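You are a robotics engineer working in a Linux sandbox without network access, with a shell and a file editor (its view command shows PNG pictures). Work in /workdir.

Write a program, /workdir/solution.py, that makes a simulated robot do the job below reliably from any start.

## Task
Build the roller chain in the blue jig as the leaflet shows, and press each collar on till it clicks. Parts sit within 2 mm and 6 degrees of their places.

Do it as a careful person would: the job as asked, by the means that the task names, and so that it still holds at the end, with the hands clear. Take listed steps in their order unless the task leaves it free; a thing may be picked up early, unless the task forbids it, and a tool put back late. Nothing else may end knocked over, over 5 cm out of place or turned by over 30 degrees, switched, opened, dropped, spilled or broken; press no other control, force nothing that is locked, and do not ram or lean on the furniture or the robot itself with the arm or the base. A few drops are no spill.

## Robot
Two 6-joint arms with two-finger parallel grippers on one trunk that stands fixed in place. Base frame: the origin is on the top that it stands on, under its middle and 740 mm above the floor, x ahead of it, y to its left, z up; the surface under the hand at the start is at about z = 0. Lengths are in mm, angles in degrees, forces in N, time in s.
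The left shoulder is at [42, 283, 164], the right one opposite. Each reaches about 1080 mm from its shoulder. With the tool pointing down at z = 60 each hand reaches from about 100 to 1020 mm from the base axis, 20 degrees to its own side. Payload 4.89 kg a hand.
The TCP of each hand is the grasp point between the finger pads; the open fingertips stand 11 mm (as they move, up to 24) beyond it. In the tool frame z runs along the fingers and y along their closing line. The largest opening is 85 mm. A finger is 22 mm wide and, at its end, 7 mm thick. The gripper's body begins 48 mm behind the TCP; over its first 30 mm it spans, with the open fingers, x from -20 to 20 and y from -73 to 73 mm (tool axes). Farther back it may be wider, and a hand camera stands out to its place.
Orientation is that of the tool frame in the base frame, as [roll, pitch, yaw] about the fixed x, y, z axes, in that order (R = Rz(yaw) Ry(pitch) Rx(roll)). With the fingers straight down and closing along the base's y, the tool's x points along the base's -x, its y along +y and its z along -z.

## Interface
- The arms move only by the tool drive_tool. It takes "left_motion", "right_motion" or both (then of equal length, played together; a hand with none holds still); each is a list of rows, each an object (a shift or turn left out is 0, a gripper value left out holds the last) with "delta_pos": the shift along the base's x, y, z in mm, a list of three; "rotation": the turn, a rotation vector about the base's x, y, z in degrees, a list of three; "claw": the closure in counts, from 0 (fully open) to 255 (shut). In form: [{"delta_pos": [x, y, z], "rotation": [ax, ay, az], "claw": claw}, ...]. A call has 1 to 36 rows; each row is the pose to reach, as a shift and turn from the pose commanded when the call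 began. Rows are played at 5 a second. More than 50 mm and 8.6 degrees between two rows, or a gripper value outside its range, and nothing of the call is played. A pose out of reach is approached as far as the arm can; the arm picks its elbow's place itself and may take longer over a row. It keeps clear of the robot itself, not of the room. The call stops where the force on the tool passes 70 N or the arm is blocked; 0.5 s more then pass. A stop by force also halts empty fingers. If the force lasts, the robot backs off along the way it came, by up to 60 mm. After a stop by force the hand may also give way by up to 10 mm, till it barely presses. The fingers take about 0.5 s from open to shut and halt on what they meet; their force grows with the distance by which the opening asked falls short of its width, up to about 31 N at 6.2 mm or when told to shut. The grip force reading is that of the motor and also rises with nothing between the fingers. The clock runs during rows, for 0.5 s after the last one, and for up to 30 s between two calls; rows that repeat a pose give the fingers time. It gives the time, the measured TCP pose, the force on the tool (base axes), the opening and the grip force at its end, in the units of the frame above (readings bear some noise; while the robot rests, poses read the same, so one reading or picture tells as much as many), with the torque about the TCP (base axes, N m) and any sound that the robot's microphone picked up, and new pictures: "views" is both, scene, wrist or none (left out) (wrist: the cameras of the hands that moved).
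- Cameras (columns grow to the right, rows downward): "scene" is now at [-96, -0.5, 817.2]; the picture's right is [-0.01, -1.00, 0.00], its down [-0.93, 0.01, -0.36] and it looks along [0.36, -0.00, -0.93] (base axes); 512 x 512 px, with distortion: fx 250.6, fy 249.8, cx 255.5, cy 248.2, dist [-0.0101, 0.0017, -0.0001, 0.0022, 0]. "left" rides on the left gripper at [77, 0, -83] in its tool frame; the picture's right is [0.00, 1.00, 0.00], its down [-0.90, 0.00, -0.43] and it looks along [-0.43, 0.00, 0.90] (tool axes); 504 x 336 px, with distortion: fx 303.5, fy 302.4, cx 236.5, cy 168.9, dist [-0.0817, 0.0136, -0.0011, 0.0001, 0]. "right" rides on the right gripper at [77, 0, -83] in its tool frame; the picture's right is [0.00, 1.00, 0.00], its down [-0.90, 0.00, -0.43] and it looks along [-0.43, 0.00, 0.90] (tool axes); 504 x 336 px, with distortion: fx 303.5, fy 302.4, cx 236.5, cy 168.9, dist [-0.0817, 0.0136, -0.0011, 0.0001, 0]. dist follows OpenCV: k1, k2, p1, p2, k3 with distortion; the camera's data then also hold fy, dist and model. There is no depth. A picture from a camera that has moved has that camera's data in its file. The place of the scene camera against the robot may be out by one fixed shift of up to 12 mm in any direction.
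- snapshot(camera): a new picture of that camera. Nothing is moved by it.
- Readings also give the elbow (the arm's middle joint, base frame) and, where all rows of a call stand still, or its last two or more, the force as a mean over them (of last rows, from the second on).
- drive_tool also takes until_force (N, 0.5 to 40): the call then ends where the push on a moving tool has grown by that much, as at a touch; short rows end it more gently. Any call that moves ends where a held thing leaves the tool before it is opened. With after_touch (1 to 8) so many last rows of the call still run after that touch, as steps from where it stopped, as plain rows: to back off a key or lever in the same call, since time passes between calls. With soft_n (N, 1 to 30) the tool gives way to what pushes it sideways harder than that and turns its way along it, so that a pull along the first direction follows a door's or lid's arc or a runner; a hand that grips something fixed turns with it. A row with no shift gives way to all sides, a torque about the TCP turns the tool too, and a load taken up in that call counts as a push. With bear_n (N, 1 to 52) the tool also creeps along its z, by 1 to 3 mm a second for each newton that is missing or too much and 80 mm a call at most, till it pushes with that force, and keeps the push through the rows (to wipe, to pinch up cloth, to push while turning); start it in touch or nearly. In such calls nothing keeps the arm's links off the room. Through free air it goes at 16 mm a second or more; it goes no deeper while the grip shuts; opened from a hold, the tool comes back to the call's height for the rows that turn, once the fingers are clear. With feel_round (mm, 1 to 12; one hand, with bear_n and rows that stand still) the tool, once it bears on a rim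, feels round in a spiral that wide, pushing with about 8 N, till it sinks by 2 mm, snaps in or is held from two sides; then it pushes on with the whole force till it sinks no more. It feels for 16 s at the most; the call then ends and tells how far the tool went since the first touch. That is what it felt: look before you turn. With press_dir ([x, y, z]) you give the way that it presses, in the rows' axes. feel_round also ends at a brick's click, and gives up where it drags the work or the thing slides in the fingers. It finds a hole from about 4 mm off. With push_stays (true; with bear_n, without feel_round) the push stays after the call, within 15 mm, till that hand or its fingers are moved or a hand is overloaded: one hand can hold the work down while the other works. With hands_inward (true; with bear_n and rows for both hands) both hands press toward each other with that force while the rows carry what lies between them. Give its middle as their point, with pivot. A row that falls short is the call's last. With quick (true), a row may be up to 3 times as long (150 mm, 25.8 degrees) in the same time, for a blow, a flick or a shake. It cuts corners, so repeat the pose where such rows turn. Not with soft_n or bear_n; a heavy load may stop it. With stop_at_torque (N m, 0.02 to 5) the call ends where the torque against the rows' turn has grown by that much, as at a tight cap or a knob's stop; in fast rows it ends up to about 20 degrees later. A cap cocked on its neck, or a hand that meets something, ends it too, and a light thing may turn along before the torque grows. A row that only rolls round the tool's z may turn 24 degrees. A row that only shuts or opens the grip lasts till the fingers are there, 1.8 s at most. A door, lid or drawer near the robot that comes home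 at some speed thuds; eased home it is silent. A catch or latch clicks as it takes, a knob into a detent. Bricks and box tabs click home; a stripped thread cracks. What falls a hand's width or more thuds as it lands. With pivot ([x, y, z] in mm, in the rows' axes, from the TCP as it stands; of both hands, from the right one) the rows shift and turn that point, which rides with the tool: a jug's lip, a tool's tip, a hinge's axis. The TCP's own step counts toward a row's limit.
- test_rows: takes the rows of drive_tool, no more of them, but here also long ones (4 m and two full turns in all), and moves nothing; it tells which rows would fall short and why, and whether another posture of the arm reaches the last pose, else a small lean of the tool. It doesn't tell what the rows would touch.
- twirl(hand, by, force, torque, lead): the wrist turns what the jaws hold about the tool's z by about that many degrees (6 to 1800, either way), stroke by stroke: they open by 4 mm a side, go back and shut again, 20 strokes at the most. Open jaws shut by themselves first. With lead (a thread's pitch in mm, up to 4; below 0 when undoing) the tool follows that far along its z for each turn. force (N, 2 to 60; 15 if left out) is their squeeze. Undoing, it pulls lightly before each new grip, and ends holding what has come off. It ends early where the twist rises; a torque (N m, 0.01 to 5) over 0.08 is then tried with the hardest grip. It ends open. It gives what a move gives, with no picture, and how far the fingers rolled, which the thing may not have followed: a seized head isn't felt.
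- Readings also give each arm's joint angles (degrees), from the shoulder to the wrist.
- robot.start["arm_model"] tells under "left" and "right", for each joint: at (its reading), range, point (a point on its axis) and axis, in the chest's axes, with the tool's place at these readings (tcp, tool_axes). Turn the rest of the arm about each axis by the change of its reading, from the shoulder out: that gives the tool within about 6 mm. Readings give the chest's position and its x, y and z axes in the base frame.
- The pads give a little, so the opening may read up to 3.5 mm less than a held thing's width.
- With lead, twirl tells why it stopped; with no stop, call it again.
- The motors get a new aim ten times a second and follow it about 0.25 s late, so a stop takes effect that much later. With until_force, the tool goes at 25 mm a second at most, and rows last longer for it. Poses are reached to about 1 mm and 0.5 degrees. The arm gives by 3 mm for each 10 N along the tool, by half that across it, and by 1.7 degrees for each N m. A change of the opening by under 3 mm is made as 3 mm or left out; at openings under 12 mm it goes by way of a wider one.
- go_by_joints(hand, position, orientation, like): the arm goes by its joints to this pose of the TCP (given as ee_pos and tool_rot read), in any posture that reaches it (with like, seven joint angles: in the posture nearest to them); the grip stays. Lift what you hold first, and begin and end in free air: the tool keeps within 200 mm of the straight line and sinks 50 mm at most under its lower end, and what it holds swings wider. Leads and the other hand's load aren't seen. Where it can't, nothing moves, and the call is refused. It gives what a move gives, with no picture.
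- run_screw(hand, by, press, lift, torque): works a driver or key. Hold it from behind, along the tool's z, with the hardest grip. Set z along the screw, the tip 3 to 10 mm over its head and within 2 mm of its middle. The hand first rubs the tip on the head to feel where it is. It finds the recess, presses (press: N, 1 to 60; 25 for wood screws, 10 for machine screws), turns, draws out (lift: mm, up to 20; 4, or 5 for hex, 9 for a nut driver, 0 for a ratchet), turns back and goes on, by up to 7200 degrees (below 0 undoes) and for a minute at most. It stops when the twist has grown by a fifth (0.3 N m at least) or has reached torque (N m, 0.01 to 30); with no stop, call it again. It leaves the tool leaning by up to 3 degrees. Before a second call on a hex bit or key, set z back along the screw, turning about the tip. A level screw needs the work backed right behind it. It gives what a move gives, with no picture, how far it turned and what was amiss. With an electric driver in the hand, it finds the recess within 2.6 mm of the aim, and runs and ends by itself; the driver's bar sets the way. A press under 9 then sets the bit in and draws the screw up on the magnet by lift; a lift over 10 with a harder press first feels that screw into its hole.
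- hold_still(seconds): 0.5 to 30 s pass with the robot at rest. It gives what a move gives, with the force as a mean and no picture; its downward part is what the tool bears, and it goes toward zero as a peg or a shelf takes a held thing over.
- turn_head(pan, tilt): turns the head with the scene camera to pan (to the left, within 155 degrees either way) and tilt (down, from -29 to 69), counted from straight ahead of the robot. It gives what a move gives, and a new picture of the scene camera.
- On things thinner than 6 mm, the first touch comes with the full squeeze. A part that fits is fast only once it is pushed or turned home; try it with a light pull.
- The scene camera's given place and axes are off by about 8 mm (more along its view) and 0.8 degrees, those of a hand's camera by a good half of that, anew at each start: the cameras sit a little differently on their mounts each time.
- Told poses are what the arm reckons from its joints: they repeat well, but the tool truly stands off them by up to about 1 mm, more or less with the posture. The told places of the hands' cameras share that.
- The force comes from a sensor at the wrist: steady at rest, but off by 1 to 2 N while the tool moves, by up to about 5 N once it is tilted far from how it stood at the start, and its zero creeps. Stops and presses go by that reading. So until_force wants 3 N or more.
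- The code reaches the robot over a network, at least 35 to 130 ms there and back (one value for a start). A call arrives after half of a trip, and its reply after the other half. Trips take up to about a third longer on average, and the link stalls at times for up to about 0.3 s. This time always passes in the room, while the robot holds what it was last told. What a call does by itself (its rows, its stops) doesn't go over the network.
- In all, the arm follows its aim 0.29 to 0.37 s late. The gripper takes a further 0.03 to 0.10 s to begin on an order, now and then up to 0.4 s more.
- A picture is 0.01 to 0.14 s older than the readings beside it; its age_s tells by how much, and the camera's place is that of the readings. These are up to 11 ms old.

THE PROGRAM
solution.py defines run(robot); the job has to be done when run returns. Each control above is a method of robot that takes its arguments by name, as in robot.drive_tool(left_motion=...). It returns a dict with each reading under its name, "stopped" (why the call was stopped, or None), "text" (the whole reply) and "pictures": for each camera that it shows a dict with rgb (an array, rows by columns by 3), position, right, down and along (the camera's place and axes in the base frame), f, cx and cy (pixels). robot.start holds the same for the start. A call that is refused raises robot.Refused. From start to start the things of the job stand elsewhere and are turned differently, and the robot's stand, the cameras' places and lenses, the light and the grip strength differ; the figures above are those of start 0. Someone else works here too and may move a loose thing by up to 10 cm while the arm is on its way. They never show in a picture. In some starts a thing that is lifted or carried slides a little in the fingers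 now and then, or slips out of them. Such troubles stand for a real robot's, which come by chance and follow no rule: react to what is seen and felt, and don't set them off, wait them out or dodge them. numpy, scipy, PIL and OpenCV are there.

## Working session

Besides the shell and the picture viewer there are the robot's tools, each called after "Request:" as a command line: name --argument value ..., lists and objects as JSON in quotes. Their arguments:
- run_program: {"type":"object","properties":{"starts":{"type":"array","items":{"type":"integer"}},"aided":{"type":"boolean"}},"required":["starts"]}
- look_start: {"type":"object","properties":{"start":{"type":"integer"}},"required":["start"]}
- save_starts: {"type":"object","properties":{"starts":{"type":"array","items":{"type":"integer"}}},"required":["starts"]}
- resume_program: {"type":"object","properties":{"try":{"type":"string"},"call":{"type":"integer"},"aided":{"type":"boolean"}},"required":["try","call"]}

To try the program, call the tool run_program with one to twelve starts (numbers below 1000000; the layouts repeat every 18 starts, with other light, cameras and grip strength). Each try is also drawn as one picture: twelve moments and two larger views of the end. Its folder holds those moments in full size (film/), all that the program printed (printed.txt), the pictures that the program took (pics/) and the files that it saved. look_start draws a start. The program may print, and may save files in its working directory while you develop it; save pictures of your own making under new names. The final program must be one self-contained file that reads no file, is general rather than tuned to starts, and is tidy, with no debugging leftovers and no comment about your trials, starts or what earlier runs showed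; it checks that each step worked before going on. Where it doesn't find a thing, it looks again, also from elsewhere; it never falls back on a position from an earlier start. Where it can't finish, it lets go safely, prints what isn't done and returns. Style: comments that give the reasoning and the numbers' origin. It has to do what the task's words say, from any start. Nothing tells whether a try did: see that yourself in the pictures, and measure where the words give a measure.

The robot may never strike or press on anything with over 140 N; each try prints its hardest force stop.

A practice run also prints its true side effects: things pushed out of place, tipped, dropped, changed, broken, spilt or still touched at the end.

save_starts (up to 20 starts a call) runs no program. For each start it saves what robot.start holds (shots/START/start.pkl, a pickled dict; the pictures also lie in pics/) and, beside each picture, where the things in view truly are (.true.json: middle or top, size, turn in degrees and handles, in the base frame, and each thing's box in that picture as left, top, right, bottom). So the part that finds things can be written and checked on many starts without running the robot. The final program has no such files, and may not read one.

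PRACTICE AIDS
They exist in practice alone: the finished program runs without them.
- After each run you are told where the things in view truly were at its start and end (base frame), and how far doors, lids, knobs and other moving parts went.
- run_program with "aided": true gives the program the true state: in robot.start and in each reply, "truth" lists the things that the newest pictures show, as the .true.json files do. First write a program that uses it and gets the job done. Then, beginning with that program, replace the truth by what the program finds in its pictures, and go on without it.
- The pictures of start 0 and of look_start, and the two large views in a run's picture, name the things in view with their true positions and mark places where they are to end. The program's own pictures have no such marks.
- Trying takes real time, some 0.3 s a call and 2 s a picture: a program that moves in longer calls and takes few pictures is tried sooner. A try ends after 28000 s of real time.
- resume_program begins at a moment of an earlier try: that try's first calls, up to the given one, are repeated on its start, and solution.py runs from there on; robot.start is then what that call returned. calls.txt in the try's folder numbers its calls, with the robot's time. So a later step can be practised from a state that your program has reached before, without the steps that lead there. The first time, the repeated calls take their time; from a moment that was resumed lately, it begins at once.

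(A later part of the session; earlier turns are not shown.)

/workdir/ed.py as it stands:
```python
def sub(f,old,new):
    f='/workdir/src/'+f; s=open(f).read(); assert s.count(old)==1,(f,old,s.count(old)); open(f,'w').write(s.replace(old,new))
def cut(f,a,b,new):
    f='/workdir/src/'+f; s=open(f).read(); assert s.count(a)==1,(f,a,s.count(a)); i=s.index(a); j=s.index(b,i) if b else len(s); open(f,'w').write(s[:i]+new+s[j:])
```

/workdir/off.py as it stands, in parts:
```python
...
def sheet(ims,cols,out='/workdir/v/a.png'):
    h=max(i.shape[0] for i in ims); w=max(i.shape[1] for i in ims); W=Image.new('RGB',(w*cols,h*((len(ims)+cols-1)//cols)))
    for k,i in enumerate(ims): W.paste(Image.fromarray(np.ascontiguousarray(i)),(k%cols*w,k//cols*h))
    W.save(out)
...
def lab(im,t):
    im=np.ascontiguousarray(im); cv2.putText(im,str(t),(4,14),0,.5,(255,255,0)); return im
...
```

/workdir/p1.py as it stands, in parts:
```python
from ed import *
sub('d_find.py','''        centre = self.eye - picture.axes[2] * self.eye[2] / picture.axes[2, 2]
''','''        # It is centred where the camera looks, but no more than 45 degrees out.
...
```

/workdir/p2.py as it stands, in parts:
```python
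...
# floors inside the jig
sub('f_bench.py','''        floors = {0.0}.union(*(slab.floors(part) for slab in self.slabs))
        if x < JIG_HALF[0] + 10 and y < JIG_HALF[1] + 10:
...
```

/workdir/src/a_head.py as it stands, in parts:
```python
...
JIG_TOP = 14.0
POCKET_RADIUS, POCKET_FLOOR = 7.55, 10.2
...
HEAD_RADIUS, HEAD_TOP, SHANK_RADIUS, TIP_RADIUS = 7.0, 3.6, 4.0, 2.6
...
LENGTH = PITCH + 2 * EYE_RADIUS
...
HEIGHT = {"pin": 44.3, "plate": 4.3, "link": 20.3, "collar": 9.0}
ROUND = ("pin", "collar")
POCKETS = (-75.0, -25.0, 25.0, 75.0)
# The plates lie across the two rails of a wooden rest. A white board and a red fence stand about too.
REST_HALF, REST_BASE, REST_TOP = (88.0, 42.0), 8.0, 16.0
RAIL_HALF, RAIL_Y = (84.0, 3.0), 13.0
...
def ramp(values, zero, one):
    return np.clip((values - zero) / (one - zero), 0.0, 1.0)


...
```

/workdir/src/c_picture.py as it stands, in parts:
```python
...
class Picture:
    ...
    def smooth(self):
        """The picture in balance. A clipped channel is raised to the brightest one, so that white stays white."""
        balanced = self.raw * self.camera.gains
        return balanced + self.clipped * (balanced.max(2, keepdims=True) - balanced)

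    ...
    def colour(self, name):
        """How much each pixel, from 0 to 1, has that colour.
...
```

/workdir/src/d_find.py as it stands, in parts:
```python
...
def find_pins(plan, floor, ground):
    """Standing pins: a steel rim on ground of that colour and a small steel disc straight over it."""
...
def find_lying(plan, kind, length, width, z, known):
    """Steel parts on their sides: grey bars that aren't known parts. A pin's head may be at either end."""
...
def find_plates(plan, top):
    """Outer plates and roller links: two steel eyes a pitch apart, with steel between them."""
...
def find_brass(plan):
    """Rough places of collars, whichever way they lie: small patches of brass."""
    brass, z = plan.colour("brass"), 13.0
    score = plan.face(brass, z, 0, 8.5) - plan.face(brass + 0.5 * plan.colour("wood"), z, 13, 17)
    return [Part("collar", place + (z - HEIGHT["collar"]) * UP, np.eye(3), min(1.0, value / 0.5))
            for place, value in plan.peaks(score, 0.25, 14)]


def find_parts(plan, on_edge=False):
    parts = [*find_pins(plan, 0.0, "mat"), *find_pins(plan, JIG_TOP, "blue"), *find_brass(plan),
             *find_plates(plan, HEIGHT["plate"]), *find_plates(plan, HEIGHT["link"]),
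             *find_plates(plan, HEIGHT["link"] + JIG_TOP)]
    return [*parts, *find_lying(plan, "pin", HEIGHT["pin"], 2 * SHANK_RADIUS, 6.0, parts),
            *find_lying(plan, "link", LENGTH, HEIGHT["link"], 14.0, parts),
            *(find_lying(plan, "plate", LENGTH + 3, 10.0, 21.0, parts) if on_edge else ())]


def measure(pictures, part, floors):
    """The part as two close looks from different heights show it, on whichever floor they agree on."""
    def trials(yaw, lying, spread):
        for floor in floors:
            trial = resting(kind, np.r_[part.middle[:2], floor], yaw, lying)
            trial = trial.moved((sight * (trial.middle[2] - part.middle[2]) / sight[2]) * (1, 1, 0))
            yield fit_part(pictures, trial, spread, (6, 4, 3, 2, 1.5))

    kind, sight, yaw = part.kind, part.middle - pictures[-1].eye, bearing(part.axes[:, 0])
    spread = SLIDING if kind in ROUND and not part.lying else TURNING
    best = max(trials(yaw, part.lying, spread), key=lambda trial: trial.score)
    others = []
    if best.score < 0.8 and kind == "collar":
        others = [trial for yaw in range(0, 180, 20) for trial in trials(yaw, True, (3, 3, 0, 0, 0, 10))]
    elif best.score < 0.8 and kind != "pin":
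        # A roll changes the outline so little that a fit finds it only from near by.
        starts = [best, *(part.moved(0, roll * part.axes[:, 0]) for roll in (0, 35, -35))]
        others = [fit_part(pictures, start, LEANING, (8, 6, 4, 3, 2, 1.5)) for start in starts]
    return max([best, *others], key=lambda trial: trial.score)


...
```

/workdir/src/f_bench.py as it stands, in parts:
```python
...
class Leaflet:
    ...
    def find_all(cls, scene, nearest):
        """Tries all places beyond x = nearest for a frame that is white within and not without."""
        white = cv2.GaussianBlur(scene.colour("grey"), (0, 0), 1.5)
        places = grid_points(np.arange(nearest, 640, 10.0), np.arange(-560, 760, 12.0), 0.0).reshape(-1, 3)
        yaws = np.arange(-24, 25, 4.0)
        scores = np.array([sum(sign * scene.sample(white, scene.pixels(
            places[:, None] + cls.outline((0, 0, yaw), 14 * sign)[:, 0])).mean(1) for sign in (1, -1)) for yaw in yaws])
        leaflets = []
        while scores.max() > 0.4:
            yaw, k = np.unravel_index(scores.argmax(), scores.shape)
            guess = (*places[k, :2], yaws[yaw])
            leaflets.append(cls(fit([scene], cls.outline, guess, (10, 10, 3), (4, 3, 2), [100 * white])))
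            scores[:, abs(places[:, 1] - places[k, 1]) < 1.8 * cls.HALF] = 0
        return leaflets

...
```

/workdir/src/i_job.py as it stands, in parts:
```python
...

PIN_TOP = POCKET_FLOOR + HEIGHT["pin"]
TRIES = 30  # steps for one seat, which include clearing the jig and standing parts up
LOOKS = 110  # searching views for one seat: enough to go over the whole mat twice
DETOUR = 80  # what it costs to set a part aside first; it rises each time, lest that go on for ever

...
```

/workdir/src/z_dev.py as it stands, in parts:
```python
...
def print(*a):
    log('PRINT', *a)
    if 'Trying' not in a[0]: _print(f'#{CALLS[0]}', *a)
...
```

```bash
cd /workdir && sed -n 300,560p src/i_job.py; cat src/z_dev.py
```

```text
        self.failed_grasps.append((part.middle, pose))
        arms.travel(at_height(pose, pose[2] + HEIGHT[part.kind] + 15), opening=grasp.opening)
        # A plate is so thin that its floor is felt for, where that was only estimated.
        unsure = part.kind == "plate" and part.floor > 1 and not grasp.exact
        if arms.go(at_height(pose, pose[2] - 5 * unsure), step=5, touch=5):
            # Fingers that met a floor but are well down the part's sides can still lift it.
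            short = arms.tool()[0][2] - pose[2]
            tips = pose[2] + short + (finger_points(grasp.width) @ tool_axes(pose)[2]).min()
            if short > 3 and (short > 8 or tips > part.body[:, 2].max() - 2):
                raise Trouble(f"the fingers met something on the way to the {part.kind}")
            grasp.exact &= short <= 3
            # The tips swing forward as they shut, which mustn't press them into that floor.
            swing = tip_reach(grasp.width) - tip_reach(grasp.opening)
            if swing > 2:
                arms.rise(arms.pose[2] + swing - 0.5)
        try:
            # Taken by an eye or a head, a part may slide on to its waist or shank.
            arms.grip(grasp.width, max(grasp.width - 6, WIDTH[part.kind]))
        except Trouble:
            arms.release(grasp.opening)
            raise
        bench.loose.remove(part)
        self.held, self.grasp = squared(part.into(*arms.tool())), grasp

    # ----- Putting it down -----

    @property
    def carrying_height(self):
        return max(HOVER_Z, CLEAR_Z + np.linalg.norm(self.held.body[:, ::2], axis=1).max()
                   if abs(self.grasp.pose[4]) > 10 else CLEAR_Z + self.held.body[:, 2].max())

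    def free_place(self, pitch):
        """The nearest pose that puts the held part on free mat, where the left arm reaches it well."""
        def can_be_stood_up(pose):
            grasp = self.best_grasp(settled(self.held.out_of(pose[:3], tool_axes(pose))), None, least=6)
            return grasp is not None and grasp.rights and grasp.cost < 70

        arms, bench, level = self.arms, self.bench, hanging(self.held, pitch)
        fingers = finger_points(arms.width) @ tool_axes(make_pose((0, 0, 0), 0, pitch))[2]
        offset = -np.r_[level.middle[:2], min(level.floor, fingers.min())]
        space = cv2.distanceTransform(bench.bare.astype(np.uint8), cv2.DIST_L2, 5)[::8, ::8] * bench.CELL
        for other in bench.loose:
            space = np.minimum(space, np.linalg.norm(self.cells[..., None, :2] - other.body[::4, :2], axis=3).min(2))
        space -= 0 if level.kind in ROUND else PITCH / 2
        costs = np.linalg.norm(self.cells - arms.pose[:3] * (1, 1, 0), axis=2) + 12 * np.maximum(0, 55 - space)
        for spot in self.cells[space > 25][np.argsort(costs[space > 25])]:
            if min(arms.room("left", make_pose(spot + z * UP, yaw)) for z in (30, 130) for yaw in (0, -90)) < COMFORT:
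                continue
            poses = [unwound(arms.hand, make_pose(spot + turn(UP, yaw) @ offset, yaw, pitch))
                     for yaw in arms.pose[3] + np.arange(0, 360, 20)]
            poses = [pose for pose in poses
                     if all(arms.room(arms.hand, at_height(pose, z), arms.width) > 18 for z in (pose[2], 120))]
            relief = Relief(bench, spot) if poses else None
            for pose in sorted(poses, key=lambda pose: abs(pose[3] - arms.pose[3])):
                if relief.room(pose, self.grasp.opening) > 6 and (not level.lying or can_be_stood_up(pose)):
                    return pose
        return None

    def set_aside(self):
        """Stands the held part upright on the mat; where the arm can't lean so far, it is only moved."""
        arms, pitch = self.arms, float(np.clip(upright_pitch(self.held), *PITCH_RANGE))
        pitches = (pitch, 0.8 * pitch, self.grasp.pose[4]) if self.grasp.rights else (self.grasp.pose[4],)
        pose = next((pose for pose in map(self.free_place, pitches) if pose is not None), None)
        if pose is None:
            raise Trouble("there is no free place on the mat")
        arms.travel(at_height(pose, pose[2] + 14), self.carrying_height)
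        arms.go(at_height(pose, pose[2] - 8), step=2.5, touch=4)
        self.bench.loose.append(settled(self.held.out_of(*arms.tool())))
        self.let_go()
        self.detour += DETOUR / 2
        arms.rise()

    def let_go(self):
        """A grasp counts as failed until it has brought its part to a place."""
        self.arms.release(self.grasp.opening)
        self.failed_grasps.pop()

    def has_slid(self):
        """Whether the newest picture shows the held part elsewhere in the fingers than it was taken."""
        picture = self.arms.picture
        expected = self.held.out_of(*picture.tool)
        found = fit_part([picture], expected, (2, 0.4, 0.3, 0, 4, 0.5), (5, 3, 2, 1.5), picture.tool[1])
        moved = np.linalg.norm(picture.pixels(found.body) - picture.pixels(expected.body), axis=1)
        return found.score < 0.55 or moved.mean() > 4

    def insert(self, seat):
        """Lowers the held part on to its seat by feel and lets go, unless it has slid or won't go on."""
        arms, kind = self.arms, self.held.kind
        pose = unwound(arms.hand, self.seating(arms.hand, self.held, seat, arms.pose[3])[1])
        way_in = JIG_TOP - POCKET_FLOOR if kind == "pin" else PIN_TOP - seat.origin[2]
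        # Fingertips that meet the fixed jig can jolt the wrist hard, so the lower plates slide the last 2.5 mm.
        lowest = pose[2] + (2.5 if seat.origin[2] == JIG_TOP else -2)
        arms.clicked = False
        try:
            arms.travel(at_height(pose, self.carrying_height), self.carrying_height, look=True)
            if self.has_slid():
                raise Trouble(f"the {kind} has slid in the fingers")
            # The part's place is least sure along the fingers' width, so a miss is sought there first.
            for shift in ((0, 0), (1, 0), (-1, 0), (0, 0.8), (0, -0.8), (2, 0), (-2, 0)):
                aim = pose + np.r_[tool_axes(pose)[:, :2] @ shift * (0.8 if kind == "pin" else 1.3), 0, 0]
                over = at_height(aim, pose[2] + way_in + 5)
                arms.go(over)
                arms.go(at_height(aim, lowest), step=3, touch=6)
                # A pin that missed stands 3.8 mm higher, on the pocket's rim; the others 12 mm or more.
                if arms.tool()[0][2] - pose[2] < (2.6 if kind == "pin" else 4.5):
                    break
                arms.rise(over[2])
            else:
                raise Trouble(f"the {kind} wouldn't go on to its seat")
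            self.let_go()
        except Slipped:
            # Lost over its seat, it may have dropped on to it.
            if gap(arms.pose, pose) > 30:
                raise
            self.shaken = True
        arms.rise()
        arms.go(at_height(pose, HOVER_Z), opening=self.grasp.opening, look=True)
        if not self.sits(seat):
            raise Slipped(f"the {kind} isn't on its seat")
        self.set_filled([*self.filled, seat])

    def sits(self, seat):
        """Whether the newest picture shows a part on that seat."""
        picture, target = self.arms.picture, seat.out_of(*self.jigs[self.arms.hand])
        found = fit_part([picture], target, (1.5, 1.5, 0, 0, 0, 0 if seat.kind in ROUND else 2), (4, 3, 2, 1.5))
        # An empty pocket or a bare pin has round edges too, but not the part's colour.
        colour = picture.at(picture.colour(COLOUR[seat.kind]), found.origin + FACE[seat.kind] @ found.axes.T)
        return found.score > 0.58 and colour.mean() > 0.5 and gap(found.origin, target.origin) < 2.2

    def set_filled(self, seats):
        self.filled, self.bench.built = seats, [seat.out_of(*self.bench.jig) for seat in seats]
        self.looks_left, self.detour = LOOKS, DETOUR

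    def over(self, seat):
        """A roomy pose over a seat for the working hand, turned as little as need be."""
        arms = self.arms
        place = seat.out_of(*self.jigs[arms.hand]).origin
        poses = [unwound(arms.hand, make_pose((*place[:2], HOVER_Z), yaw))
                 for yaw in arms.pose[3] + np.arange(0, 360, 30)]
        return min(poses, key=lambda pose: cramp(arms.room(arms.hand, pose)) + abs(pose[3] - arms.pose[3]) / 30)

    def check_pins(self):
        """A falling part may have knocked over a pin that no plate holds yet."""
        for seat in self.filled:
            held = any(other.kind == "plate" and gap(other.origin, seat.origin) < PITCH for other in self.filled)
            if seat.kind == "pin" and not held:
                self.arms.travel(self.over(seat), opening=85, look=True)
                if not self.sits(seat):
                    self.set_filled([other for other in self.filled if other is not seat])
                    self.suspect(self.arms.pose)
        self.shaken = False

    def press(self, seat):
        """A gripped collar slides in the pads before it clicks, so the fingertips push on its top."""
        arms = self.arms
        pose = at_height(self.over(seat), seat.top[2] + tip_reach(0))
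        # Collars click at about 21 N; 40 N is the most that a touch may be set to.
        for force in (30, 36, 40):
            if arms.clicked:
                break
            arms.travel(at_height(pose, pose[2] + 10), opening=2 * SHANK_RADIUS + 3)
            # The arm gives 0.3 mm for each N, so the aim lies that much deeper.
            arms.go(at_height(pose, pose[2] - 0.3 * force - 4), step=1.5, touch=force)
            arms.rise()
        self.clicks[seat] = arms.clicked

    # ----- The steps -----

    def handiest(self, parts, seat):
        def cost(part):
            grasp = self.best_grasp(part, seat, least=-math.inf)
            unsure = 200 * (1 - part.score) + 100 * len(self.bench.doubts(part))
            return grasp.cost + gap(part.middle, self.arms.pose) / 40 + unsure if grasp else math.inf
        return min(parts, key=cost)

    def work_on(self, seat):
        """Does the next thing that this seat needs."""
        arms, bench = self.arms, self.bench
        if arms.holding:
            return self.set_aside()
        if seat in self.filled:
            return self.press(seat)
        self.search()
        if not any(part.kind == seat.kind for part in bench.trusted()):
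            self.unsearched = 1.0 * self.mat
            self.search()
        wanted = {other.kind for other in SEATS if other not in self.filled}
        blocking = [part for part in bench.trusted() if part.kind in wanted and bench.in_the_way(part)]
        parts = [part for part in bench.loose if part.kind == seat.kind]
        if blocking:
            self.take(self.handiest(blocking, None), None)
        elif self.shaken:
            self.check_pins()
        elif parts:
            self.take(self.handiest(parts, seat), seat)
            if self.grasp.exact:
                self.insert(seat)
        else:
            raise GiveUp(f"no {seat.kind} was found")

    def next_seat(self):
        done = {kind: self.clicks if kind == "collar" else self.filled for kind in NEEDED}
        return next((seat for seat in SEATS if seat not in done[seat.kind]), None)

    def build(self):
        """Works on the first seat of the leaflet that isn't done, until none is left."""
        tries = Counter()
        while seat := self.next_seat():
            tries[seat] += 1
            if tries[seat] > TRIES:
                raise GiveUp(f"a {seat.kind} couldn't be put in")
            try:
                self.work_on(seat)
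            except Trouble as trouble:
                print(f"Trying again, as {trouble}.")
                if isinstance(trouble, Slipped):
                    self.suspect(self.arms.pose)
                    self.looks_left = max(self.looks_left, LOOKS // 2)
                    self.shaken |= gap(self.arms.pose, self.bench.jig[0]) < 200
                    if self.held.kind == "plate":
                        self.bench.plate_falls.append(self.arms.pose)
                with suppress(Trouble):
                    self.arms.rise()

    def finish(self):
        """Puts down what is still held, if need be right where the hand is, and parks."""
        arms = self.arms
        with suppress(Trouble):
            if arms.holding:
                self.set_aside()
        with suppress(Trouble):
            if arms.holding:
                arms.go(at_height(arms.pose, 10), step=4, touch=4)
        with suppress(Trouble):
            if arms.holding:
                arms.release(self.grasp.opening)
            arms.rise()
            if self.bench:
                arms.travel(parked(arms.hand, 0))

    def report(self):
        missing = Counter(seat.kind for seat in SEATS if seat not in self.filled)
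        silent = sum(seat.kind == "collar" and not self.clicks.get(seat) for seat in self.filled)
        faults = [f"{count} {kind}(s) not put in" for kind, count in missing.items()]
        faults += [f"{silent} collar(s) not heard to click"] if silent else []
        return f"Not done: {', '.join(faults)}." if faults else "The chain is built, and every collar clicked."


def run(robot):
    job = Job(robot)
    try:
        job.prepare()
        job.build()
    except (GiveUp, Trouble, robot.Refused) as reason:
        print(f"Giving up, as {reason}.")
    finally:
        job.finish()
    print(job.report())


# ======== development wrapper ========
import pickle, traceback, time as _time
np.set_printoptions(precision=1, suppress=True, linewidth=200)
LOG = []
def log(*a):
    LOG.append(' '.join(str(x) for x in a))
def _f(x):
    if isinstance(x, Part): return f"{x.kind}{x.middle.round(1).tolist()} y{bearing(x.axes[:,0]):.0f} l{x.lean:.0f} s{x.score:.2f}"
    if isinstance(x, Grasp): return f"G({x.hand} {x.pose.round(1).tolist()} o{x.opening} c{x.cost:.0f} {'E' if x.exact else 'rough'})"
    if isinstance(x, np.ndarray): return str(x.round(1).tolist())
    if isinstance(x, Picture): return 'pic'
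    if isinstance(x, (tuple, list)): return '(' + ', '.join(_f(y) for y in x) + ')'
    if isinstance(x, float): return f'{x:.2f}'
    return str(x)
LIMIT = [560]; CALLS = [0]; JOB = []; FRESH = [False]; RNG = []; DROP = 0.0
def dump():
    import copy
    j = copy.copy(JOB[0]); j.robot = None; j.arms = copy.copy(j.arms); j.arms.robot = None
    if j.bench is None: return
    j.bench = j.arms.bench = copy.copy(j.bench); j.bench.overviews = []
    def plain(o):
        if type(o).__module__ == __name__ or type(o).__name__ in ('Job', 'Arms', 'Bench', 'Leaflet', 'Slab', 'Part', 'Camera', 'Grasp'):
            return ('__obj__', type(o).__name__, plain(o.__dict__))
        if isinstance(o, dict): return {k: plain(v) for k, v in o.items() if k != 'pictures' and isinstance(k, str)}
        if type(o) in (list, tuple): return type(o)(plain(v) for v in o)
        return o
    import gzip
    with gzip.open(f's{CALLS[0]:03d}.pkl.gz', 'wb', 1) as f: pickle.dump(plain(j), f)
def _held(): return _f(JOB[0].held) + ' ' + _f(JOB[0].grasp)
def _wrap(owner, name, args=True):
    fn = getattr(owner, name) if isinstance(owner, type) else owner[name]
    def w(*a, **k):
        b = a[1:] if isinstance(owner, type) else a
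        try: r = fn(*a, **k)
        except Exception as e:
            log(f"#{CALLS[0]} {name}", _f(b) if args else '', 'RAISED', repr(e)); dump(); raise
        if name == 'take': FRESH[0] = True
        log(f"#{CALLS[0]} {name}", _f(b) if args else '', '->', _held() if name == 'take' else _f(r)); return r
    setattr(owner, name, w) if isinstance(owner, type) else owner.__setitem__(name, w)
for _n in ('look_at', 'take', 'nudge', 'set_aside', 'has_slid', 'insert', 'sits', 'press', 'handiest', 'check_pins'): _wrap(Job, _n)
for _n in ('measure', 'calibrate'): _wrap(globals(), _n, False)
class Spy:
    def __init__(s, r): s.r, s.start, s.Refused, s.n = r, r.start, r.Refused, 0
    def __getattr__(s, n):
        def f(**k):
            h = 'left' if 'left_motion' in k else 'right'
            s.n += 1
            if s.n == LIMIT[0]: raise GiveUp('dev limit')
            drop = n == 'drive_tool' and JOB[0].arms.holding and FRESH[0] and 'until_force' not in k and len(k[h + '_motion']) > 4
            if drop: FRESH[0] = False
            if drop and RNG[0].random() < DROP * (1 if JOB[0].held.kind == 'plate' else 0.2):
                rows = k[h + '_motion']; m = int(RNG[0].integers(3, min(len(rows), 11)))
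                rows = [dict(r) for r in rows[:m + 2]]
                for r in rows[m - 1:]: r['claw'] = claw_for(min(85, JOB[0].arms.holding + 12))
                s.r.drive_tool(**{h + '_motion': rows}, views='none')
                L = dict(s.r.drive_tool(**{h + '_motion': [{'claw': 255}] * 4}, views='wrist')); CALLS[0] += 2
                L['stopped'] = 'injected'; log('DROPPED', JOB[0].held.kind, [(t['centre'], t['yaw'], t['tilt']) for t in L.get('truth', []) if JOB[0].held.kind in t['name'] and 'centre' in t and gap(t['centre'], L[h + '_ee_pos']) < 100 and t['name'][-4:] not in ('rest', 'oard')])
            else:
                L = getattr(s.r, n)(**k); CALLS[0] += 1
            extra = [l[:130] for l in L['text'].split('\n') if l.startswith('heard') or 'out of reach' in l or (l.startswith('stopped') and 'as much as was asked' not in l)]
            if n == 'drive_tool':
                log(f"   #{CALLS[0]} t{L['time']:.0f} {h[0]} n{len(k[h+'_motion'])}", L[h + '_ee_pos'], f"y{wrap(L[h+'_tool_rot'][2]-180):.0f} w{L[h+'_width']}", 'F' + str(L[h + '_wrist_force']) if 'until_force' in k or 'bear_n' in k else '', 'TOUCH' if L['stopped'] else '', 'PIC' if L.get('pictures') else '', *extra)
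            if L.get('pictures'):
                pickle.dump({'L': L, 'cams': {h: c.__dict__ for h, c in JOB[0].arms.cameras.items()}}, open(f'c{CALLS[0]:03d}.pkl', 'wb'))
            return L
        return f
_init = Job.__init__
def _init2(self, robot): JOB.append(self); _init(self, robot)
Job.__init__ = _init2
_print = print
def print(*a):
    log('PRINT', *a)
    if 'Trying' not in a[0]: _print(f'#{CALLS[0]}', *a)
_run = run
def run(robot):
    RNG.append(np.random.default_rng(int(1000 * np.abs(robot.start['left_ee_pos']).sum())))
    try: _run(Spy(robot))
    except Exception: log(traceback.format_exc()); _print(traceback.format_exc()[-600:])
    finally:
        open('log.txt', 'w').write('\n'.join(LOG))
        j = JOB[0]; _print('time', j.arms.reply['time'], 'calls', CALLS[0])
        pickle.dump({'jigs': j.jigs, 'cams': {h: c.__dict__ for h, c in j.arms.cameras.items()}}, open('cal.pkl', 'wb'))
```

```bash
cd /workdir && cat t64.py; echo ------; cat t66.py; echo ------; cat off.py; ls runs | tail -15; cat runs/047_start201/printed.txt
```

```text
from off import *
run='047_start201'; cam=Camera()
L=[pic(f'/workdir/runs/{run}/pics/{n:03d}_right.png',cam) for n in (20,21,23,24,27)]
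jig,ag=calibrate(L,frame_at((265,-140,90))); print(jig[0],ag)
for n in (106,108,109,111,112,115,116,117,118,121,122,123,127,134,136):
    p=pic(f'/workdir/runs/{run}/pics/{n:03d}_right.png',cam,31. if n in(106,112,118) else 85.); plan=Plan(p)
    print(n,p.tool[0].round())
    for top in (34.3,44,52,58.8,75):
        t=time.time(); F=[q for q in find_plates(plan,top) if gap(q.middle,(268,-190))<45]
        if F: print('    ',top,[fmt(q) for q in F],round(time.time()-t,2))
------
from off import *
def scenes():
    for r in sorted(glob.glob('/workdir/runs/0[1-4]*')):
        P=sorted(glob.glob(r+'/pics/*scene.png'))
        if len(P)>1: yield os.path.basename(r),P[1],int(r.split('start')[-1])
seen=set(); rows=[]
for run,f,st in scenes():
    if st in seen: continue
    seen.add(st)
    scene=pic(f,Camera()); balance([scene]); pl=find_slab(scene,'blue',JIG_HALF,JIG_TOP)
    true=(215 if st%18==13 else 265.,-40+50*round((pl[1]+40)/50) if st%18!=11 else -240,90.)
    rows.append((run,st%18,pl,true,scene))
# the layouts' jig y by majority
import collections
Y={k:-40+50*round((np.median([r[2][1] for r in rows if r[1]==k])+40)/50) for k in range(18)}
out=[]
for run,k,pl,true,scene in rows:
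    jig=frame_at((true[0],Y[k],90)); align(scene,frame_at(pl),jig); b=Bench(scene,jig)
    again=find_slab(scene,'blue',JIG_HALF,JIG_TOP)
    lf=sorted(b.leaflets,key=lambda l:l.values[1])
    out.append((run,k,pl[0]-true[0],pl[1]-Y[k],again[0]-true[0],again[1]-Y[k],b.right_wall-Y[k],b.back_wall-true[0],len(lf),*lf[0].values,*[s.values is not None for s in b.slabs]))
A=np.array([o[2:] for o in out],float); K=np.array([o[1] for o in out])
print(len(A)); print(np.quantile(A,[0,.02,.5,.98,1],axis=0).round())
for k in range(18): A[K==k,7:10]-=np.median(A[K==k,7:10],axis=0)
print('leaflet',np.quantile(A[:,7:10],[0,.02,.5,.98,1],axis=0).round(1))
for o,a in zip(out,A):
    if abs(a[4]+500)>12 or abs(a[7])>10 or abs(a[8])>12 or abs(a[2])>4 or abs(a[3])>4 or a[6]!=2: print(o[0],o[1],a.round())
------
import glob,json,pickle,numpy as np,cv2,sys,time
from PIL import Image, ImageDraw
import lib0,data
from scipy.optimize import least_squares
src=''.join(open(f).read() for f in sorted(glob.glob('/workdir/src/[a-z]_*.py')) if not f.endswith('z_dev.py'))
exec(compile(src,'sol','exec'),globals())
np.set_printoptions(precision=2,suppress=True,linewidth=160)
def tool_of(d):
    A=np.array([d['right'],d['down'],d['along']]); R=A.T@CAMERA_AXES
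    return d['position']-R@CAMERA_PLACE,R
def pic(path,cam,opening=85.):
    d=lib0.load(path[:-4] if path.endswith('.png') else path); return Picture(d,cam,None if 'scene' in path else tool_of(d),opening)
def draw(p,parts,sc=2,col=None):
    im=cv2.resize(p.data['rgb'],None,fx=sc,fy=sc,interpolation=cv2.INTER_CUBIC)
    for q in parts:
        O=placed(seen_outline(p,q),q.origin,q.axes) if hasattr(q,'kind') else q
        U=(p.pixels(O[:,0])+.5)*sc-.5
        for u in U:
            if 0<=u[0]<im.shape[1]-1 and 0<=u[1]<im.shape[0]-1: im[int(round(u[1])),int(round(u[0]))]=col or (255,0,0)
        if hasattr(q,'kind'): cv2.putText(im,f'{q.kind[:3]} {q.score:.2f}',(int(U[:,0].max()),int(U[:,1].mean())),0,.4,(255,255,0))
    return im
def sheet(ims,cols,out='/workdir/v/a.png'):
    h=max(i.shape[0] for i in ims); w=max(i.shape[1] for i in ims); W=Image.new('RGB',(w*cols,h*((len(ims)+cols-1)//cols)))
    for k,i in enumerate(ims): W.paste(Image.fromarray(np.ascontiguousarray(i)),(k%cols*w,k//cols*h))
    W.save(out)
def cpic(run,n,hand=None):
    D=pickle.load(open(f'/workdir/runs/{run}/c{n:03d}.pkl','rb')); L=D['L']
    hand=hand or [h for h in L['pictures']][0]
    cam=Camera()
    if hand in D['cams']: cam.__dict__.update(D['cams'][hand])
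    if hand=='scene': return Picture(L['pictures'][hand],cam),L
    tool=(np.array(L[hand+'_ee_pos'],float),Rotation.from_euler('xyz',L[hand+'_tool_rot'],degrees=True).as_matrix())
    return Picture(L['pictures'][hand],cam,tool,L[hand+'_width']),L
def lab(im,t):
    im=np.ascontiguousarray(im); cv2.putText(im,str(t),(4,14),0,.5,(255,255,0)); return im
def state(run,n):
    import gzip
    def un(o):
        if type(o) is tuple and len(o)==3 and isinstance(o[0],str) and o[0]=='__obj__':
            x=object.__new__(globals()[o[1]]); x.__dict__.update(un(o[2])); return x
        if isinstance(o,dict): return {k:un(v) for k,v in o.items()}
        if type(o) in (list,tuple): return type(o)(un(v) for v in o)
        return o
    j=un(pickle.load(gzip.open(f'/workdir/runs/{run}/s{n:03d}.pkl.gz'))); j.arms.bench=j.bench; return j
NAMES={'chain pin':'pin','outer plate':'plate','roller link':'link','collar':'collar'}
def crop(p,c,half=45,sc=2,parts=()):
    u=p.pixels(np.array(c,float)); im=draw(p,parts,sc); x,y=(u*sc).astype(int); h=half*sc
    im=np.pad(im,((h,h),(h,h),(0,0))); return np.ascontiguousarray(im[y:y+2*h,x:x+2*h])
def odd(runs,kind=None):
    for run in runs:
        for f in sorted(glob.glob(f'/workdir/runs/{run}/c[0-9]*.pkl')):
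            n=int(f[-7:-4])
            if n<20: continue
            p,L=cpic(run,n)
            if p.tool is None: continue
            for t in L.get('truth',[]):
                if t['name'] in NAMES and 20<t['tilt']<160 and t['centre'][2]<50 and kind in(None,NAMES[t['name']]) and p.shows(np.array([t['centre']],float),15)[0]: yield run,n,p,t
# ---- camera faults for the benchmark, and gains for old runs ----
import os
FAULT=os.environ.get('FAULT','')
def degrade(rgb,seed=0):
    if not FAULT: return rgb
    x=rgb.astype(np.float32)
    for f in FAULT.split(','):
        k,v=f.split('='); v=float(v)
        if k in 'rgb': x[...,'rgb'.index(k)]*=v
        if k=='e': x*=v
        if k=='s': x=cv2.GaussianBlur(x,(0,0),v)
        if k=='n': x+=np.random.default_rng(seed).normal(0,v,x.shape)
    return x.clip(0,255).round().astype(np.uint8)
def _raw(run,n,hand=None):
    D=pickle.load(open(f'/workdir/runs/{run}/c{n:03d}.pkl','rb')); L=D['L']
    hand=hand or [h for h in L['pictures']][0]
    L['pictures'][hand]['rgb']=degrade(L['pictures'][hand]['rgb'],n)
    cam=Camera()
    if hand in D['cams']: cam.__dict__.update(D['cams'][hand])
    if hand=='scene': return Picture(L['pictures'][hand],cam),L,hand
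    tool=(np.array(L[hand+'_ee_pos'],float),Rotation.from_euler('xyz',L[hand+'_tool_rot'],degrees=True).as_matrix())
    return Picture(L['pictures'][hand],cam,tool,L[hand+'_width']),L,hand
def numbers(run): return sorted(int(f.split('/')[-1][1:-4]) for f in glob.glob(f'/workdir/runs/{run}/c[0-9]*.pkl'))
@cache
def first_pictures(run):
    P={}
    last=[int(l.split()[0][1:]) for l in open(f'/workdir/runs/{run}/log.txt') if ' calibrate ' in l]
    for n in numbers(run)[:30]:
        if last and n>last[-1]: break
        p,L,h=_raw(run,n); P.setdefault(h,[]).append(p)
    return {h:ps[:5] for h,ps in P.items()}
@cache
def gains_of(run,hand):
    ps=first_pictures(run)[hand]; cam=Camera(); cal=pickle.load(open(f'/workdir/runs/{run}/cal.pkl','rb'))
    if hand!='scene': cam.shift,cam.rotation=cal['cams'][hand]['shift'],cal['cams'][hand]['rotation']
    ps=[Picture(p.data,cam,p.tool,p.opening) for p in ps]; balance(ps)
    if hand!='scene':
        face=placed(np.concatenate([segment((-140,y,JIG_TOP),(140,y,JIG_TOP),30) for y in (-18,18)]),*cal['jigs'][hand])[:,0]
        cam.tint=float(np.median(np.concatenate([p.at(p.chroma,face)[p.shows(face)] for p in ps])[:,0]))+.35
    return cam.gains,cam.tint
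def cpic(run,n,hand=None):
    p,L,hand=_raw(run,n,hand)
    if 'gains' in Camera().__dict__ and (FAULT or int(run[:3])<18 or hand=='scene'): p.camera.gains,p.camera.tint=gains_of(run,hand)
    return p,L
def job_at(run):
    """A job after its survey, from a stored run."""
    class Stub: start=pickle.load(open('/workdir/shots/0/start.pkl','rb'))
    cal=pickle.load(open(f'/workdir/runs/{run}/cal.pkl','rb')); ns=numbers(run)
    scene,_=cpic(run,ns[0],'scene'); align(scene,cal['jigs']['left'])
    j=Job(Stub); j.bench=j.arms.bench=B=Bench(scene,cal['jigs']['left']); j.jigs=cal['jigs']
    j.cells=B.points[::8,::8]
    first=int(next(l for l in open(f'/workdir/runs/{run}/log.txt') if ' handiest ' in l).split()[0][1:])
    for n in ns[1:]:
        if n<=first:
            p,L=cpic(run,n)
            if p.tool[0][2]>150: B.note(p)
    j.arms.hand='left'; j.arms.aims['left']=(B.jig[0]+100*UP,tool_axes(make_pose((0,0,0),-90)))
    return j
def slabs_at(run,n):
    import os
    f=f'/workdir/runs/{run}/slabs{n}.pkl'
    slabs=[Slab("wood", REST_SOLIDS, 0.0), Slab("white", BOARD_SOLIDS, BOARD_TOP)]
    if os.path.exists(f):
        for s,v in zip(slabs,pickle.load(open(f,'rb'))): s.values=v
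        return slabs
    for k in numbers(run)[1:]:
        if 21<k<=n:
            p,L=cpic(run,k)
            for s in slabs: s.follow(p)
    pickle.dump([s.values for s in slabs],open(f,'wb'))
    return slabs
def state2(run,n):
    j=state(run,n)
    if not hasattr(j.bench,'slabs'):
        j.bench.slabs=slabs_at(run,n); j.failed_grasps=[]; j.nudges=[]
    j.detour=getattr(j,"detour",80)
    j.arms.idle={hand: np.concatenate([*arm_balls(hand, parked(hand, IDLE_SWING)), HEAD_MOUNT]) for hand in SIDE}
    return j
def fmt(x):
    if isinstance(x, Part): return f"{x.kind}{x.middle.round(1).tolist()} y{bearing(x.axes[:,0]):.0f} l{x.lean:.0f} s{x.score:.2f}"
    if isinstance(x, Grasp): return f"G({x.hand} {x.pose.round(1).tolist()} o{x.opening} c{x.cost:.0f} {'E' if x.exact else 'rough'})"
    return str(x)
045_start159
046_start156
046_start159
047_start200
047_start201
047_start202
047_start203
047_start204
047_start205
047_start206
047_start207
047_start208
047_start209
047_start210
047_start211
Trying again, as the plate isn't on its seat.
Trying again, as the plate isn't where it was.
Trying again, as the plate isn't where it was.
Trying again, as the pin isn't where it was.
Trying again, as the pin isn't where it was.
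Trying again, as the pin isn't where it was.
Trying again, as the pin isn't where it was.
Trying again, as the pin isn't where it was.
Giving up, as no pin was found.
Not done: 1 pin(s) not put in, 4 plate(s) not put in, 3 link(s) not put in, 4 collar(s) not put in.
```

```bash
cd /workdir && python3 - <<'E'
from ed import *
sub('f_bench.py','''        white = cv2.GaussianBlur(scene.colour("grey"), (0, 0), 1.5)
''','''        # Paper that is brighter than any mat counts whatever its hue.
        white = cv2.GaussianBlur(np.maximum(scene.colour("grey"), ramp(scene.smooth[..., 1], 130, 180)), (0, 0), 1.5)
''')
E
(time python3 t66.py) 2>&1 | tail -22
```

```text
117
[[ -28.  -19.   -3.  -12. -512.  439.    2.  412. -303.  -10.    0.    0.]
 [ -22.  -15.   -2.   -8. -508.  455.    2.  413. -301.  -10.    0.    0.]
 [  -1.    1.   -1.    0. -500.  471.    2.  466.  -79.    2.    0.    1.]
 [  26.   20.    1.    0. -487.  479.    2.  488.   35.   13.    1.    1.]
 [  31.   30.    2.    1. -476.  479.    2.  489.   36.   13.    1.    1.]]
leaflet [[-6.1 -4.9 -0.6]
 [-3.8 -3.9 -0.4]
 [ 0.   0.   0. ]
 [ 3.5  3.6  0.4]
 [ 5.7 14.7  1.3]]
015_start45 9 [  -2.    3.   -2.   -2. -492.  463.    2.    6.   15.    0.    0.    1.]
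030_start81 9 [   9.    4.    0.  -12. -476.  439.    2.   -6.   -5.    0.    0.    1.]
040_start135 9 [ -13.    1.    0.   -7. -484.  455.    2.    0.    3.   -0.    0.    1.]
041_start153 9 [   4.    6.   -1.  -10. -484.  447.    2.   -2.   -3.   -0.    0.    1.]
047_start207 9 [  -2.   11.   -1.   -9. -492.  455.    2.    1.    0.    0.    0.    1.]

real	0m46.103s
user	0m39.431s
sys	0m7.886s
```

```bash
cd /workdir && python3 t64.py; sed -n 100,140p runs/047_start201/calls.txt | cut -c1-170; python3 - <<'E'
from off import *
run='047_start201'
ims=[]
for n in (106,108,109,111,112,115):
    try: ims.append(lab(np.array(Image.open(f'/workdir/runs/{run}/pics/{n:03d}_right.png').convert('RGB')),n))
    except Exception as e: print(e)
sheet(ims,3)
E
```

```text
[ 264.54 -139.87    0.  ] 0.938068277507463
106 [ 264. -190.   90.]
     52 ['plate[268.2, -189.7, 50.1] y86 l15 s0.73'] 0.15
     58.8 ['plate[268.1, -190.7, 51.6] y86 l17 s0.77'] 0.15
108 [ 259. -197.  219.]
     44 ['plate[268.4, -190.1, 49.8] y-93 l29 s0.93'] 0.19
     52 ['plate[268.3, -190.3, 50.4] y-93 l30 s0.93'] 0.17
     58.8 ['plate[268.3, -190.4, 50.9] y-93 l30 s0.93'] 0.19
     75 ['plate[269.9, -195.1, 64.7] y85 l33 s0.64'] 0.2
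109 [ 259. -324.  220.]
     52 ['plate[268.7, -187.6, 48.3] y87 l30 s0.94'] 0.17
     58.8 ['plate[268.6, -190.4, 51.8] y87 l31 s0.95'] 0.19
     75 ['plate[268.2, -198.3, 61.8] y86 l33 s0.92'] 0.19
111 [ 259. -133.  220.]
     34.3 ['plate[268.9, -190.7, 49.4] y-93 l8 s0.98'] 0.31
     44 ['plate[267.5, -190.4, 41.9] y-93 l0 s0.82'] 0.19
     52 ['plate[268.6, -190.9, 49.8] y-94 l0 s0.95'] 0.16
     58.8 ['plate[269.1, -190.8, 50.6] y-93 l9 s0.99'] 0.21
112 [ 268. -191.  190.]
     44 ['plate[268.7, -190.2, 50.9] y-93 l29 s0.97'] 0.17
     52 ['plate[268.7, -190.4, 51.3] y-93 l29 s0.97'] 0.18
     58.8 ['plate[268.7, -190.4, 51.6] y87 l29 s0.97'] 0.2
     75 ['plate[270.4, -190.0, 50.4] y86 l30 s0.77'] 0.21
115 [ 259. -196.  220.]
     44 ['plate[268.5, -190.7, 51.5] y-93 l29 s0.97'] 0.24
     52 ['plate[268.4, -190.7, 51.8] y-94 l29 s0.97'] 0.2
     58.8 ['plate[268.5, -190.7, 51.7] y-93 l29 s0.97'] 0.18
     75 ['plate[265.2, -196.5, 74.2] y82 l16 s0.50'] 0.19
116 [ 188. -260.  220.]
     52 ['plate[268.2, -190.1, 49.9] y-92 l17 s0.80'] 0.15
     58.8 ['plate[266.4, -191.6, 53.4] y-93 l18 s0.81'] 0.16
117 [ 259. -131.  220.]
     34.3 ['plate[270.1, -191.4, 45.0] y-94 l13 s0.79'] 0.32
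     44 ['plate[269.2, -190.8, 51.0] y-94 l29 s0.97'] 0.29
     52 ['plate[269.0, -190.7, 51.6] y-94 l29 s0.97'] 0.27
     58.8 ['plate[268.8, -190.6, 52.3] y-93 l29 s0.97'] 0.28
118 [ 268. -191.  190.]
     44 ['plate[268.7, -190.3, 51.9] y-93 l29 s0.95'] 0.2
     52 ['plate[268.6, -190.3, 52.0] y87 l29 s0.95'] 0.18
     58.8 ['plate[268.5, -190.4, 52.3] y86 l29 s0.95'] 0.18
121 [ 258. -195.  220.]
     34.3 ['plate[270.7, -189.1, 43.4] y-94 l13 s0.74'] 0.31
     44 ['plate[268.1, -190.2, 51.1] y-93 l16 s0.84'] 0.2
     52 ['plate[268.8, -190.5, 52.0] y-94 l29 s0.97'] 0.24
     58.8 ['plate[268.7, -190.5, 52.3] y-93 l29 s0.97'] 0.26
122 [ 189. -196.  220.]
123 [ 188. -195.  220.]
     34.3 ['plate[272.4, -190.7, 43.1] y-96 l15 s0.78'] 0.26
     44 ['plate[270.5, -190.5, 46.5] y-95 l16 s0.78'] 0.22
127 [330. -68. 220.]
     44 ['plate[268.5, -190.9, 53.0] y-94 l28 s0.98'] 0.15
     52 ['plate[268.8, -190.7, 53.7] y-94 l28 s0.98'] 0.16
     58.8 ['plate[269.1, -190.5, 54.3] y-94 l28 s0.98'] 0.17
134 [ 190. -261.  219.]
     44 ['plate[268.4, -190.2, 50.2] y87 l29 s0.95'] 0.18
     52 ['plate[268.3, -190.8, 51.5] y-93 l29 s0.95'] 0.18
     58.8 ['plate[268.1, -191.3, 52.5] y-93 l30 s0.95'] 0.21
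     75 ['plate[265.8, -201.8, 71.1] y-96 l26 s0.51'] 0.19
136 [ 189. -259.  220.]
     34.3 ['plate[271.7, -189.2, 44.4] y-93 l16 s0.76'] 0.28
     44 ['plate[269.3, -190.0, 48.9] y-93 l17 s0.81'] 0.19
     52 ['plate[267.9, -190.5, 51.5] y-93 l17 s0.84'] 0.2
100 361.9 s drive_tool
101 363.0 s drive_tool
102 369.4 s drive_tool
103 377.1 s drive_tool
104 379.3 s drive_tool
105 385.1 s drive_tool
106 390.8 s drive_tool
107 396.8 s drive_tool
108 404.1 s drive_tool
109 407.5 s drive_tool
110 411.0 s drive_tool
111 415.6 s drive_tool
112 418.5 s drive_tool
113 423.6 s drive_tool
114 425.2 s drive_tool
115 427.0 s drive_tool
116 428.5 s drive_tool
117 430.6 s drive_tool
118 435.5 s drive_tool
119 440.6 s drive_tool
120 446.0 s drive_tool
121 451.1 s drive_tool
122 456.6 s drive_tool
123 462.3 s drive_tool
124 469.9 s drive_tool
125 475.6 s drive_tool
126 482.0 s drive_tool
127 487.6 s drive_tool
128 493.9 s drive_tool
129 499.4 s drive_tool
130 506.5 s drive_tool
131 512.3 s drive_tool
132 518.4 s drive_tool
133 523.0 s drive_tool
134 529.5 s drive_tool
135 534.8 s drive_tool
136 540.5 s drive_tool
137 547.2 s drive_tool
138 553.8 s drive_tool
139 560.6 s drive_tool
140 566.4 s drive_tool
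```

View /workdir/v/a.png

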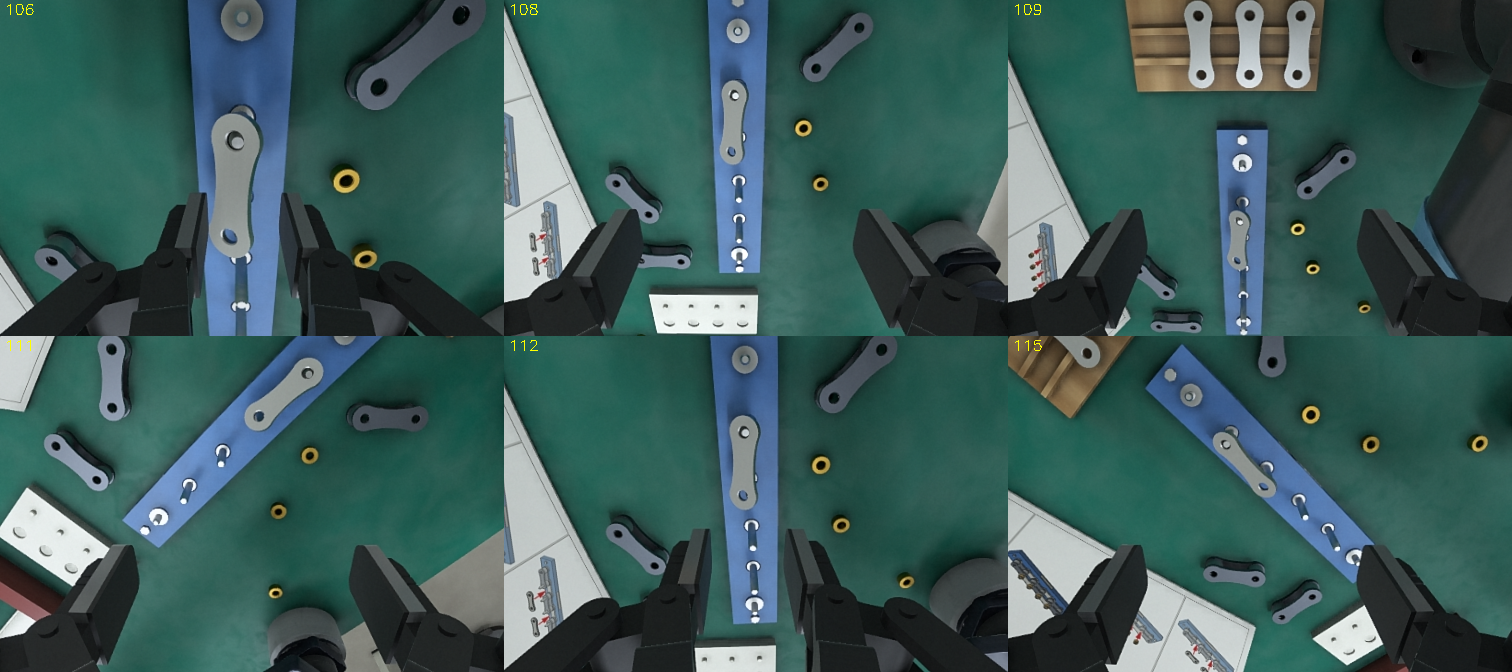

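```bash
cd /workdir && cat runs/0[34]*/log.txt | grep -o "stopped.*" | sed 's/[0-9.]\+/N/g' | sort | uniq -c | sort -rn | head; cat runs/047*/printed.txt | sed 's/[0-9.]\+/N/g' | sort | uniq -c | sort -rn | head -20
```

```text
     33 stopped in row N (left hand): the held thing left the tool; the commanded pose is now the measured one
     29 stopped in row N (left hand): the arm was blocked (arm near the robot's body); the commanded pose is now the measured oneN
     29 stopped in row N (left hand): the arm was blocked (arm near the robot's body); the commanded pose is now the measured one")
     29 stopped in row N (left hand): the arm was blocked (arm near the robot's body); the commanded pose is now the measured one
     13 stopped in row N (right hand): the held thing left the tool; the commanded pose is now the measured one
      4 stopped in row N (right hand): the force on the tool passed its limit at N N (the readings are from after the stop); the commanded pose is now the measured oneN
      4 stopped in row N (right hand): the force on the tool passed its limit at N N (the readings are from after the stop); the commanded pose is now the measured one')
      3 stopped in row N (right hand): the force on the tool passed its limit at N N (the readings are from after the stop); the commande
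      1 stopped in row N (right hand): the force on the tool passed its limit at N N (the readings are from after the stop); the command
      1 stopped in row N (left hand): the held thing left the tool; the commanded pose is now the measured oneN
     59 Trying again, as stopped in row N (right hand): the force on the tool passed its limit at N N (the readings are from after the stop); the commanded pose is now the measured oneN
      9 The chain is built, and every collar clickedN
      5 Trying again, as the pin isn't where it wasN
      3 Not done: N pin(s) not put in, N plate(s) not put in, N link(s) not put in, N collar(s) not put inN
      2 Trying again, as the plate isn't where it wasN
      2 Trying again, as the part slipped out of the fingersN
      2 Trying again, as stopped in row N (right hand): the arm was blocked (forearm on something outside); the commanded pose is now the measured oneN
      2 Giving up, as a pin couldn't be put inN
      1 Trying again, as the plate isn't on its seatN
      1 Trying again, as the link has slid in the fingersN
      1 Trying again, as the fingers closed to N mm, not N
      1 Trying again, as the collar isn't where it wasN
      1 Trying again, as the collar isn't on its seatN
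      1 Giving up, as no pin was foundN
```

```bash
cd /workdir && grep -c "arm near the robot" runs/0[34]*/log.txt | grep -v ":0"; python3 - <<'E'
from ed import *
sub('a_head.py','''POCKETS = (-75.0, -25.0, 25.0, 75.0)
''','''POCKETS = (-75.0, -25.0, 25.0, 75.0)
PIN_TOP = POCKET_FLOOR + HEIGHT["pin"]
''')
sub('i_job.py','''PIN_TOP = POCKET_FLOOR + HEIGHT["pin"]
''','')
sub('i_job.py','''DETOUR = 80 ''','''KNOCKS = 4  # hard stops that are put down to chance; more mean that something unseen is in the way
DETOUR = 80 ''')
cut('d_find.py','def find_parts(plan, on_edge=False):','def measure(','''def find_parts(plan, fallen=()):
    """Parts of the kinds that have fallen may also be caught on the pins' tips, and a plate may stand on edge."""
    tops = [HEIGHT["plate"], HEIGHT["link"], HEIGHT["link"] + JIG_TOP,
            *(PIN_TOP + HEIGHT[kind] - 4 for kind in ("plate", "link") if kind in fallen)]
    parts = [*find_pins(plan, 0.0, "mat"), *find_pins(plan, JIG_TOP, "blue"), *find_brass(plan),
             *(part for top in tops for part in find_plates(plan, top))]
    return [*parts, *find_lying(plan, "pin", HEIGHT["pin"], 2 * SHANK_RADIUS, 6.0, parts),
            *find_lying(plan, "link", LENGTH, HEIGHT["link"], 14.0, parts),
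            *(find_lying(plan, "plate", LENGTH + 3, 10.0, 21.0, parts) if "plate" in fallen else ())]


''')
E
grep -n "def measure" -B4 -A3 src/d_find.py; cat ed.py
```

```text
runs/032_start130/log.txt:87
246-            *find_lying(plan, "link", LENGTH, HEIGHT["link"], 14.0, parts),
247-            *(find_lying(plan, "plate", LENGTH + 3, 10.0, 21.0, parts) if "plate" in fallen else ())]
248-
249-
250:def measure(pictures, part, floors):
251-    """The part as two close looks from different heights show it, on whichever floor they agree on."""
252-    def trials(yaw, lying, spread):
253-        for floor in floors:
def sub(f,old,new):
    f='/workdir/src/'+f; s=open(f).read(); assert s.count(old)==1,(f,old,s.count(old)); open(f,'w').write(s.replace(old,new))
def cut(f,a,b,new):
    f='/workdir/src/'+f; s=open(f).read(); assert s.count(a)==1,(f,a,s.count(a)); i=s.index(a); j=s.index(b,i) if b else len(s); open(f,'w').write(s[:i]+new+s[j:])
```

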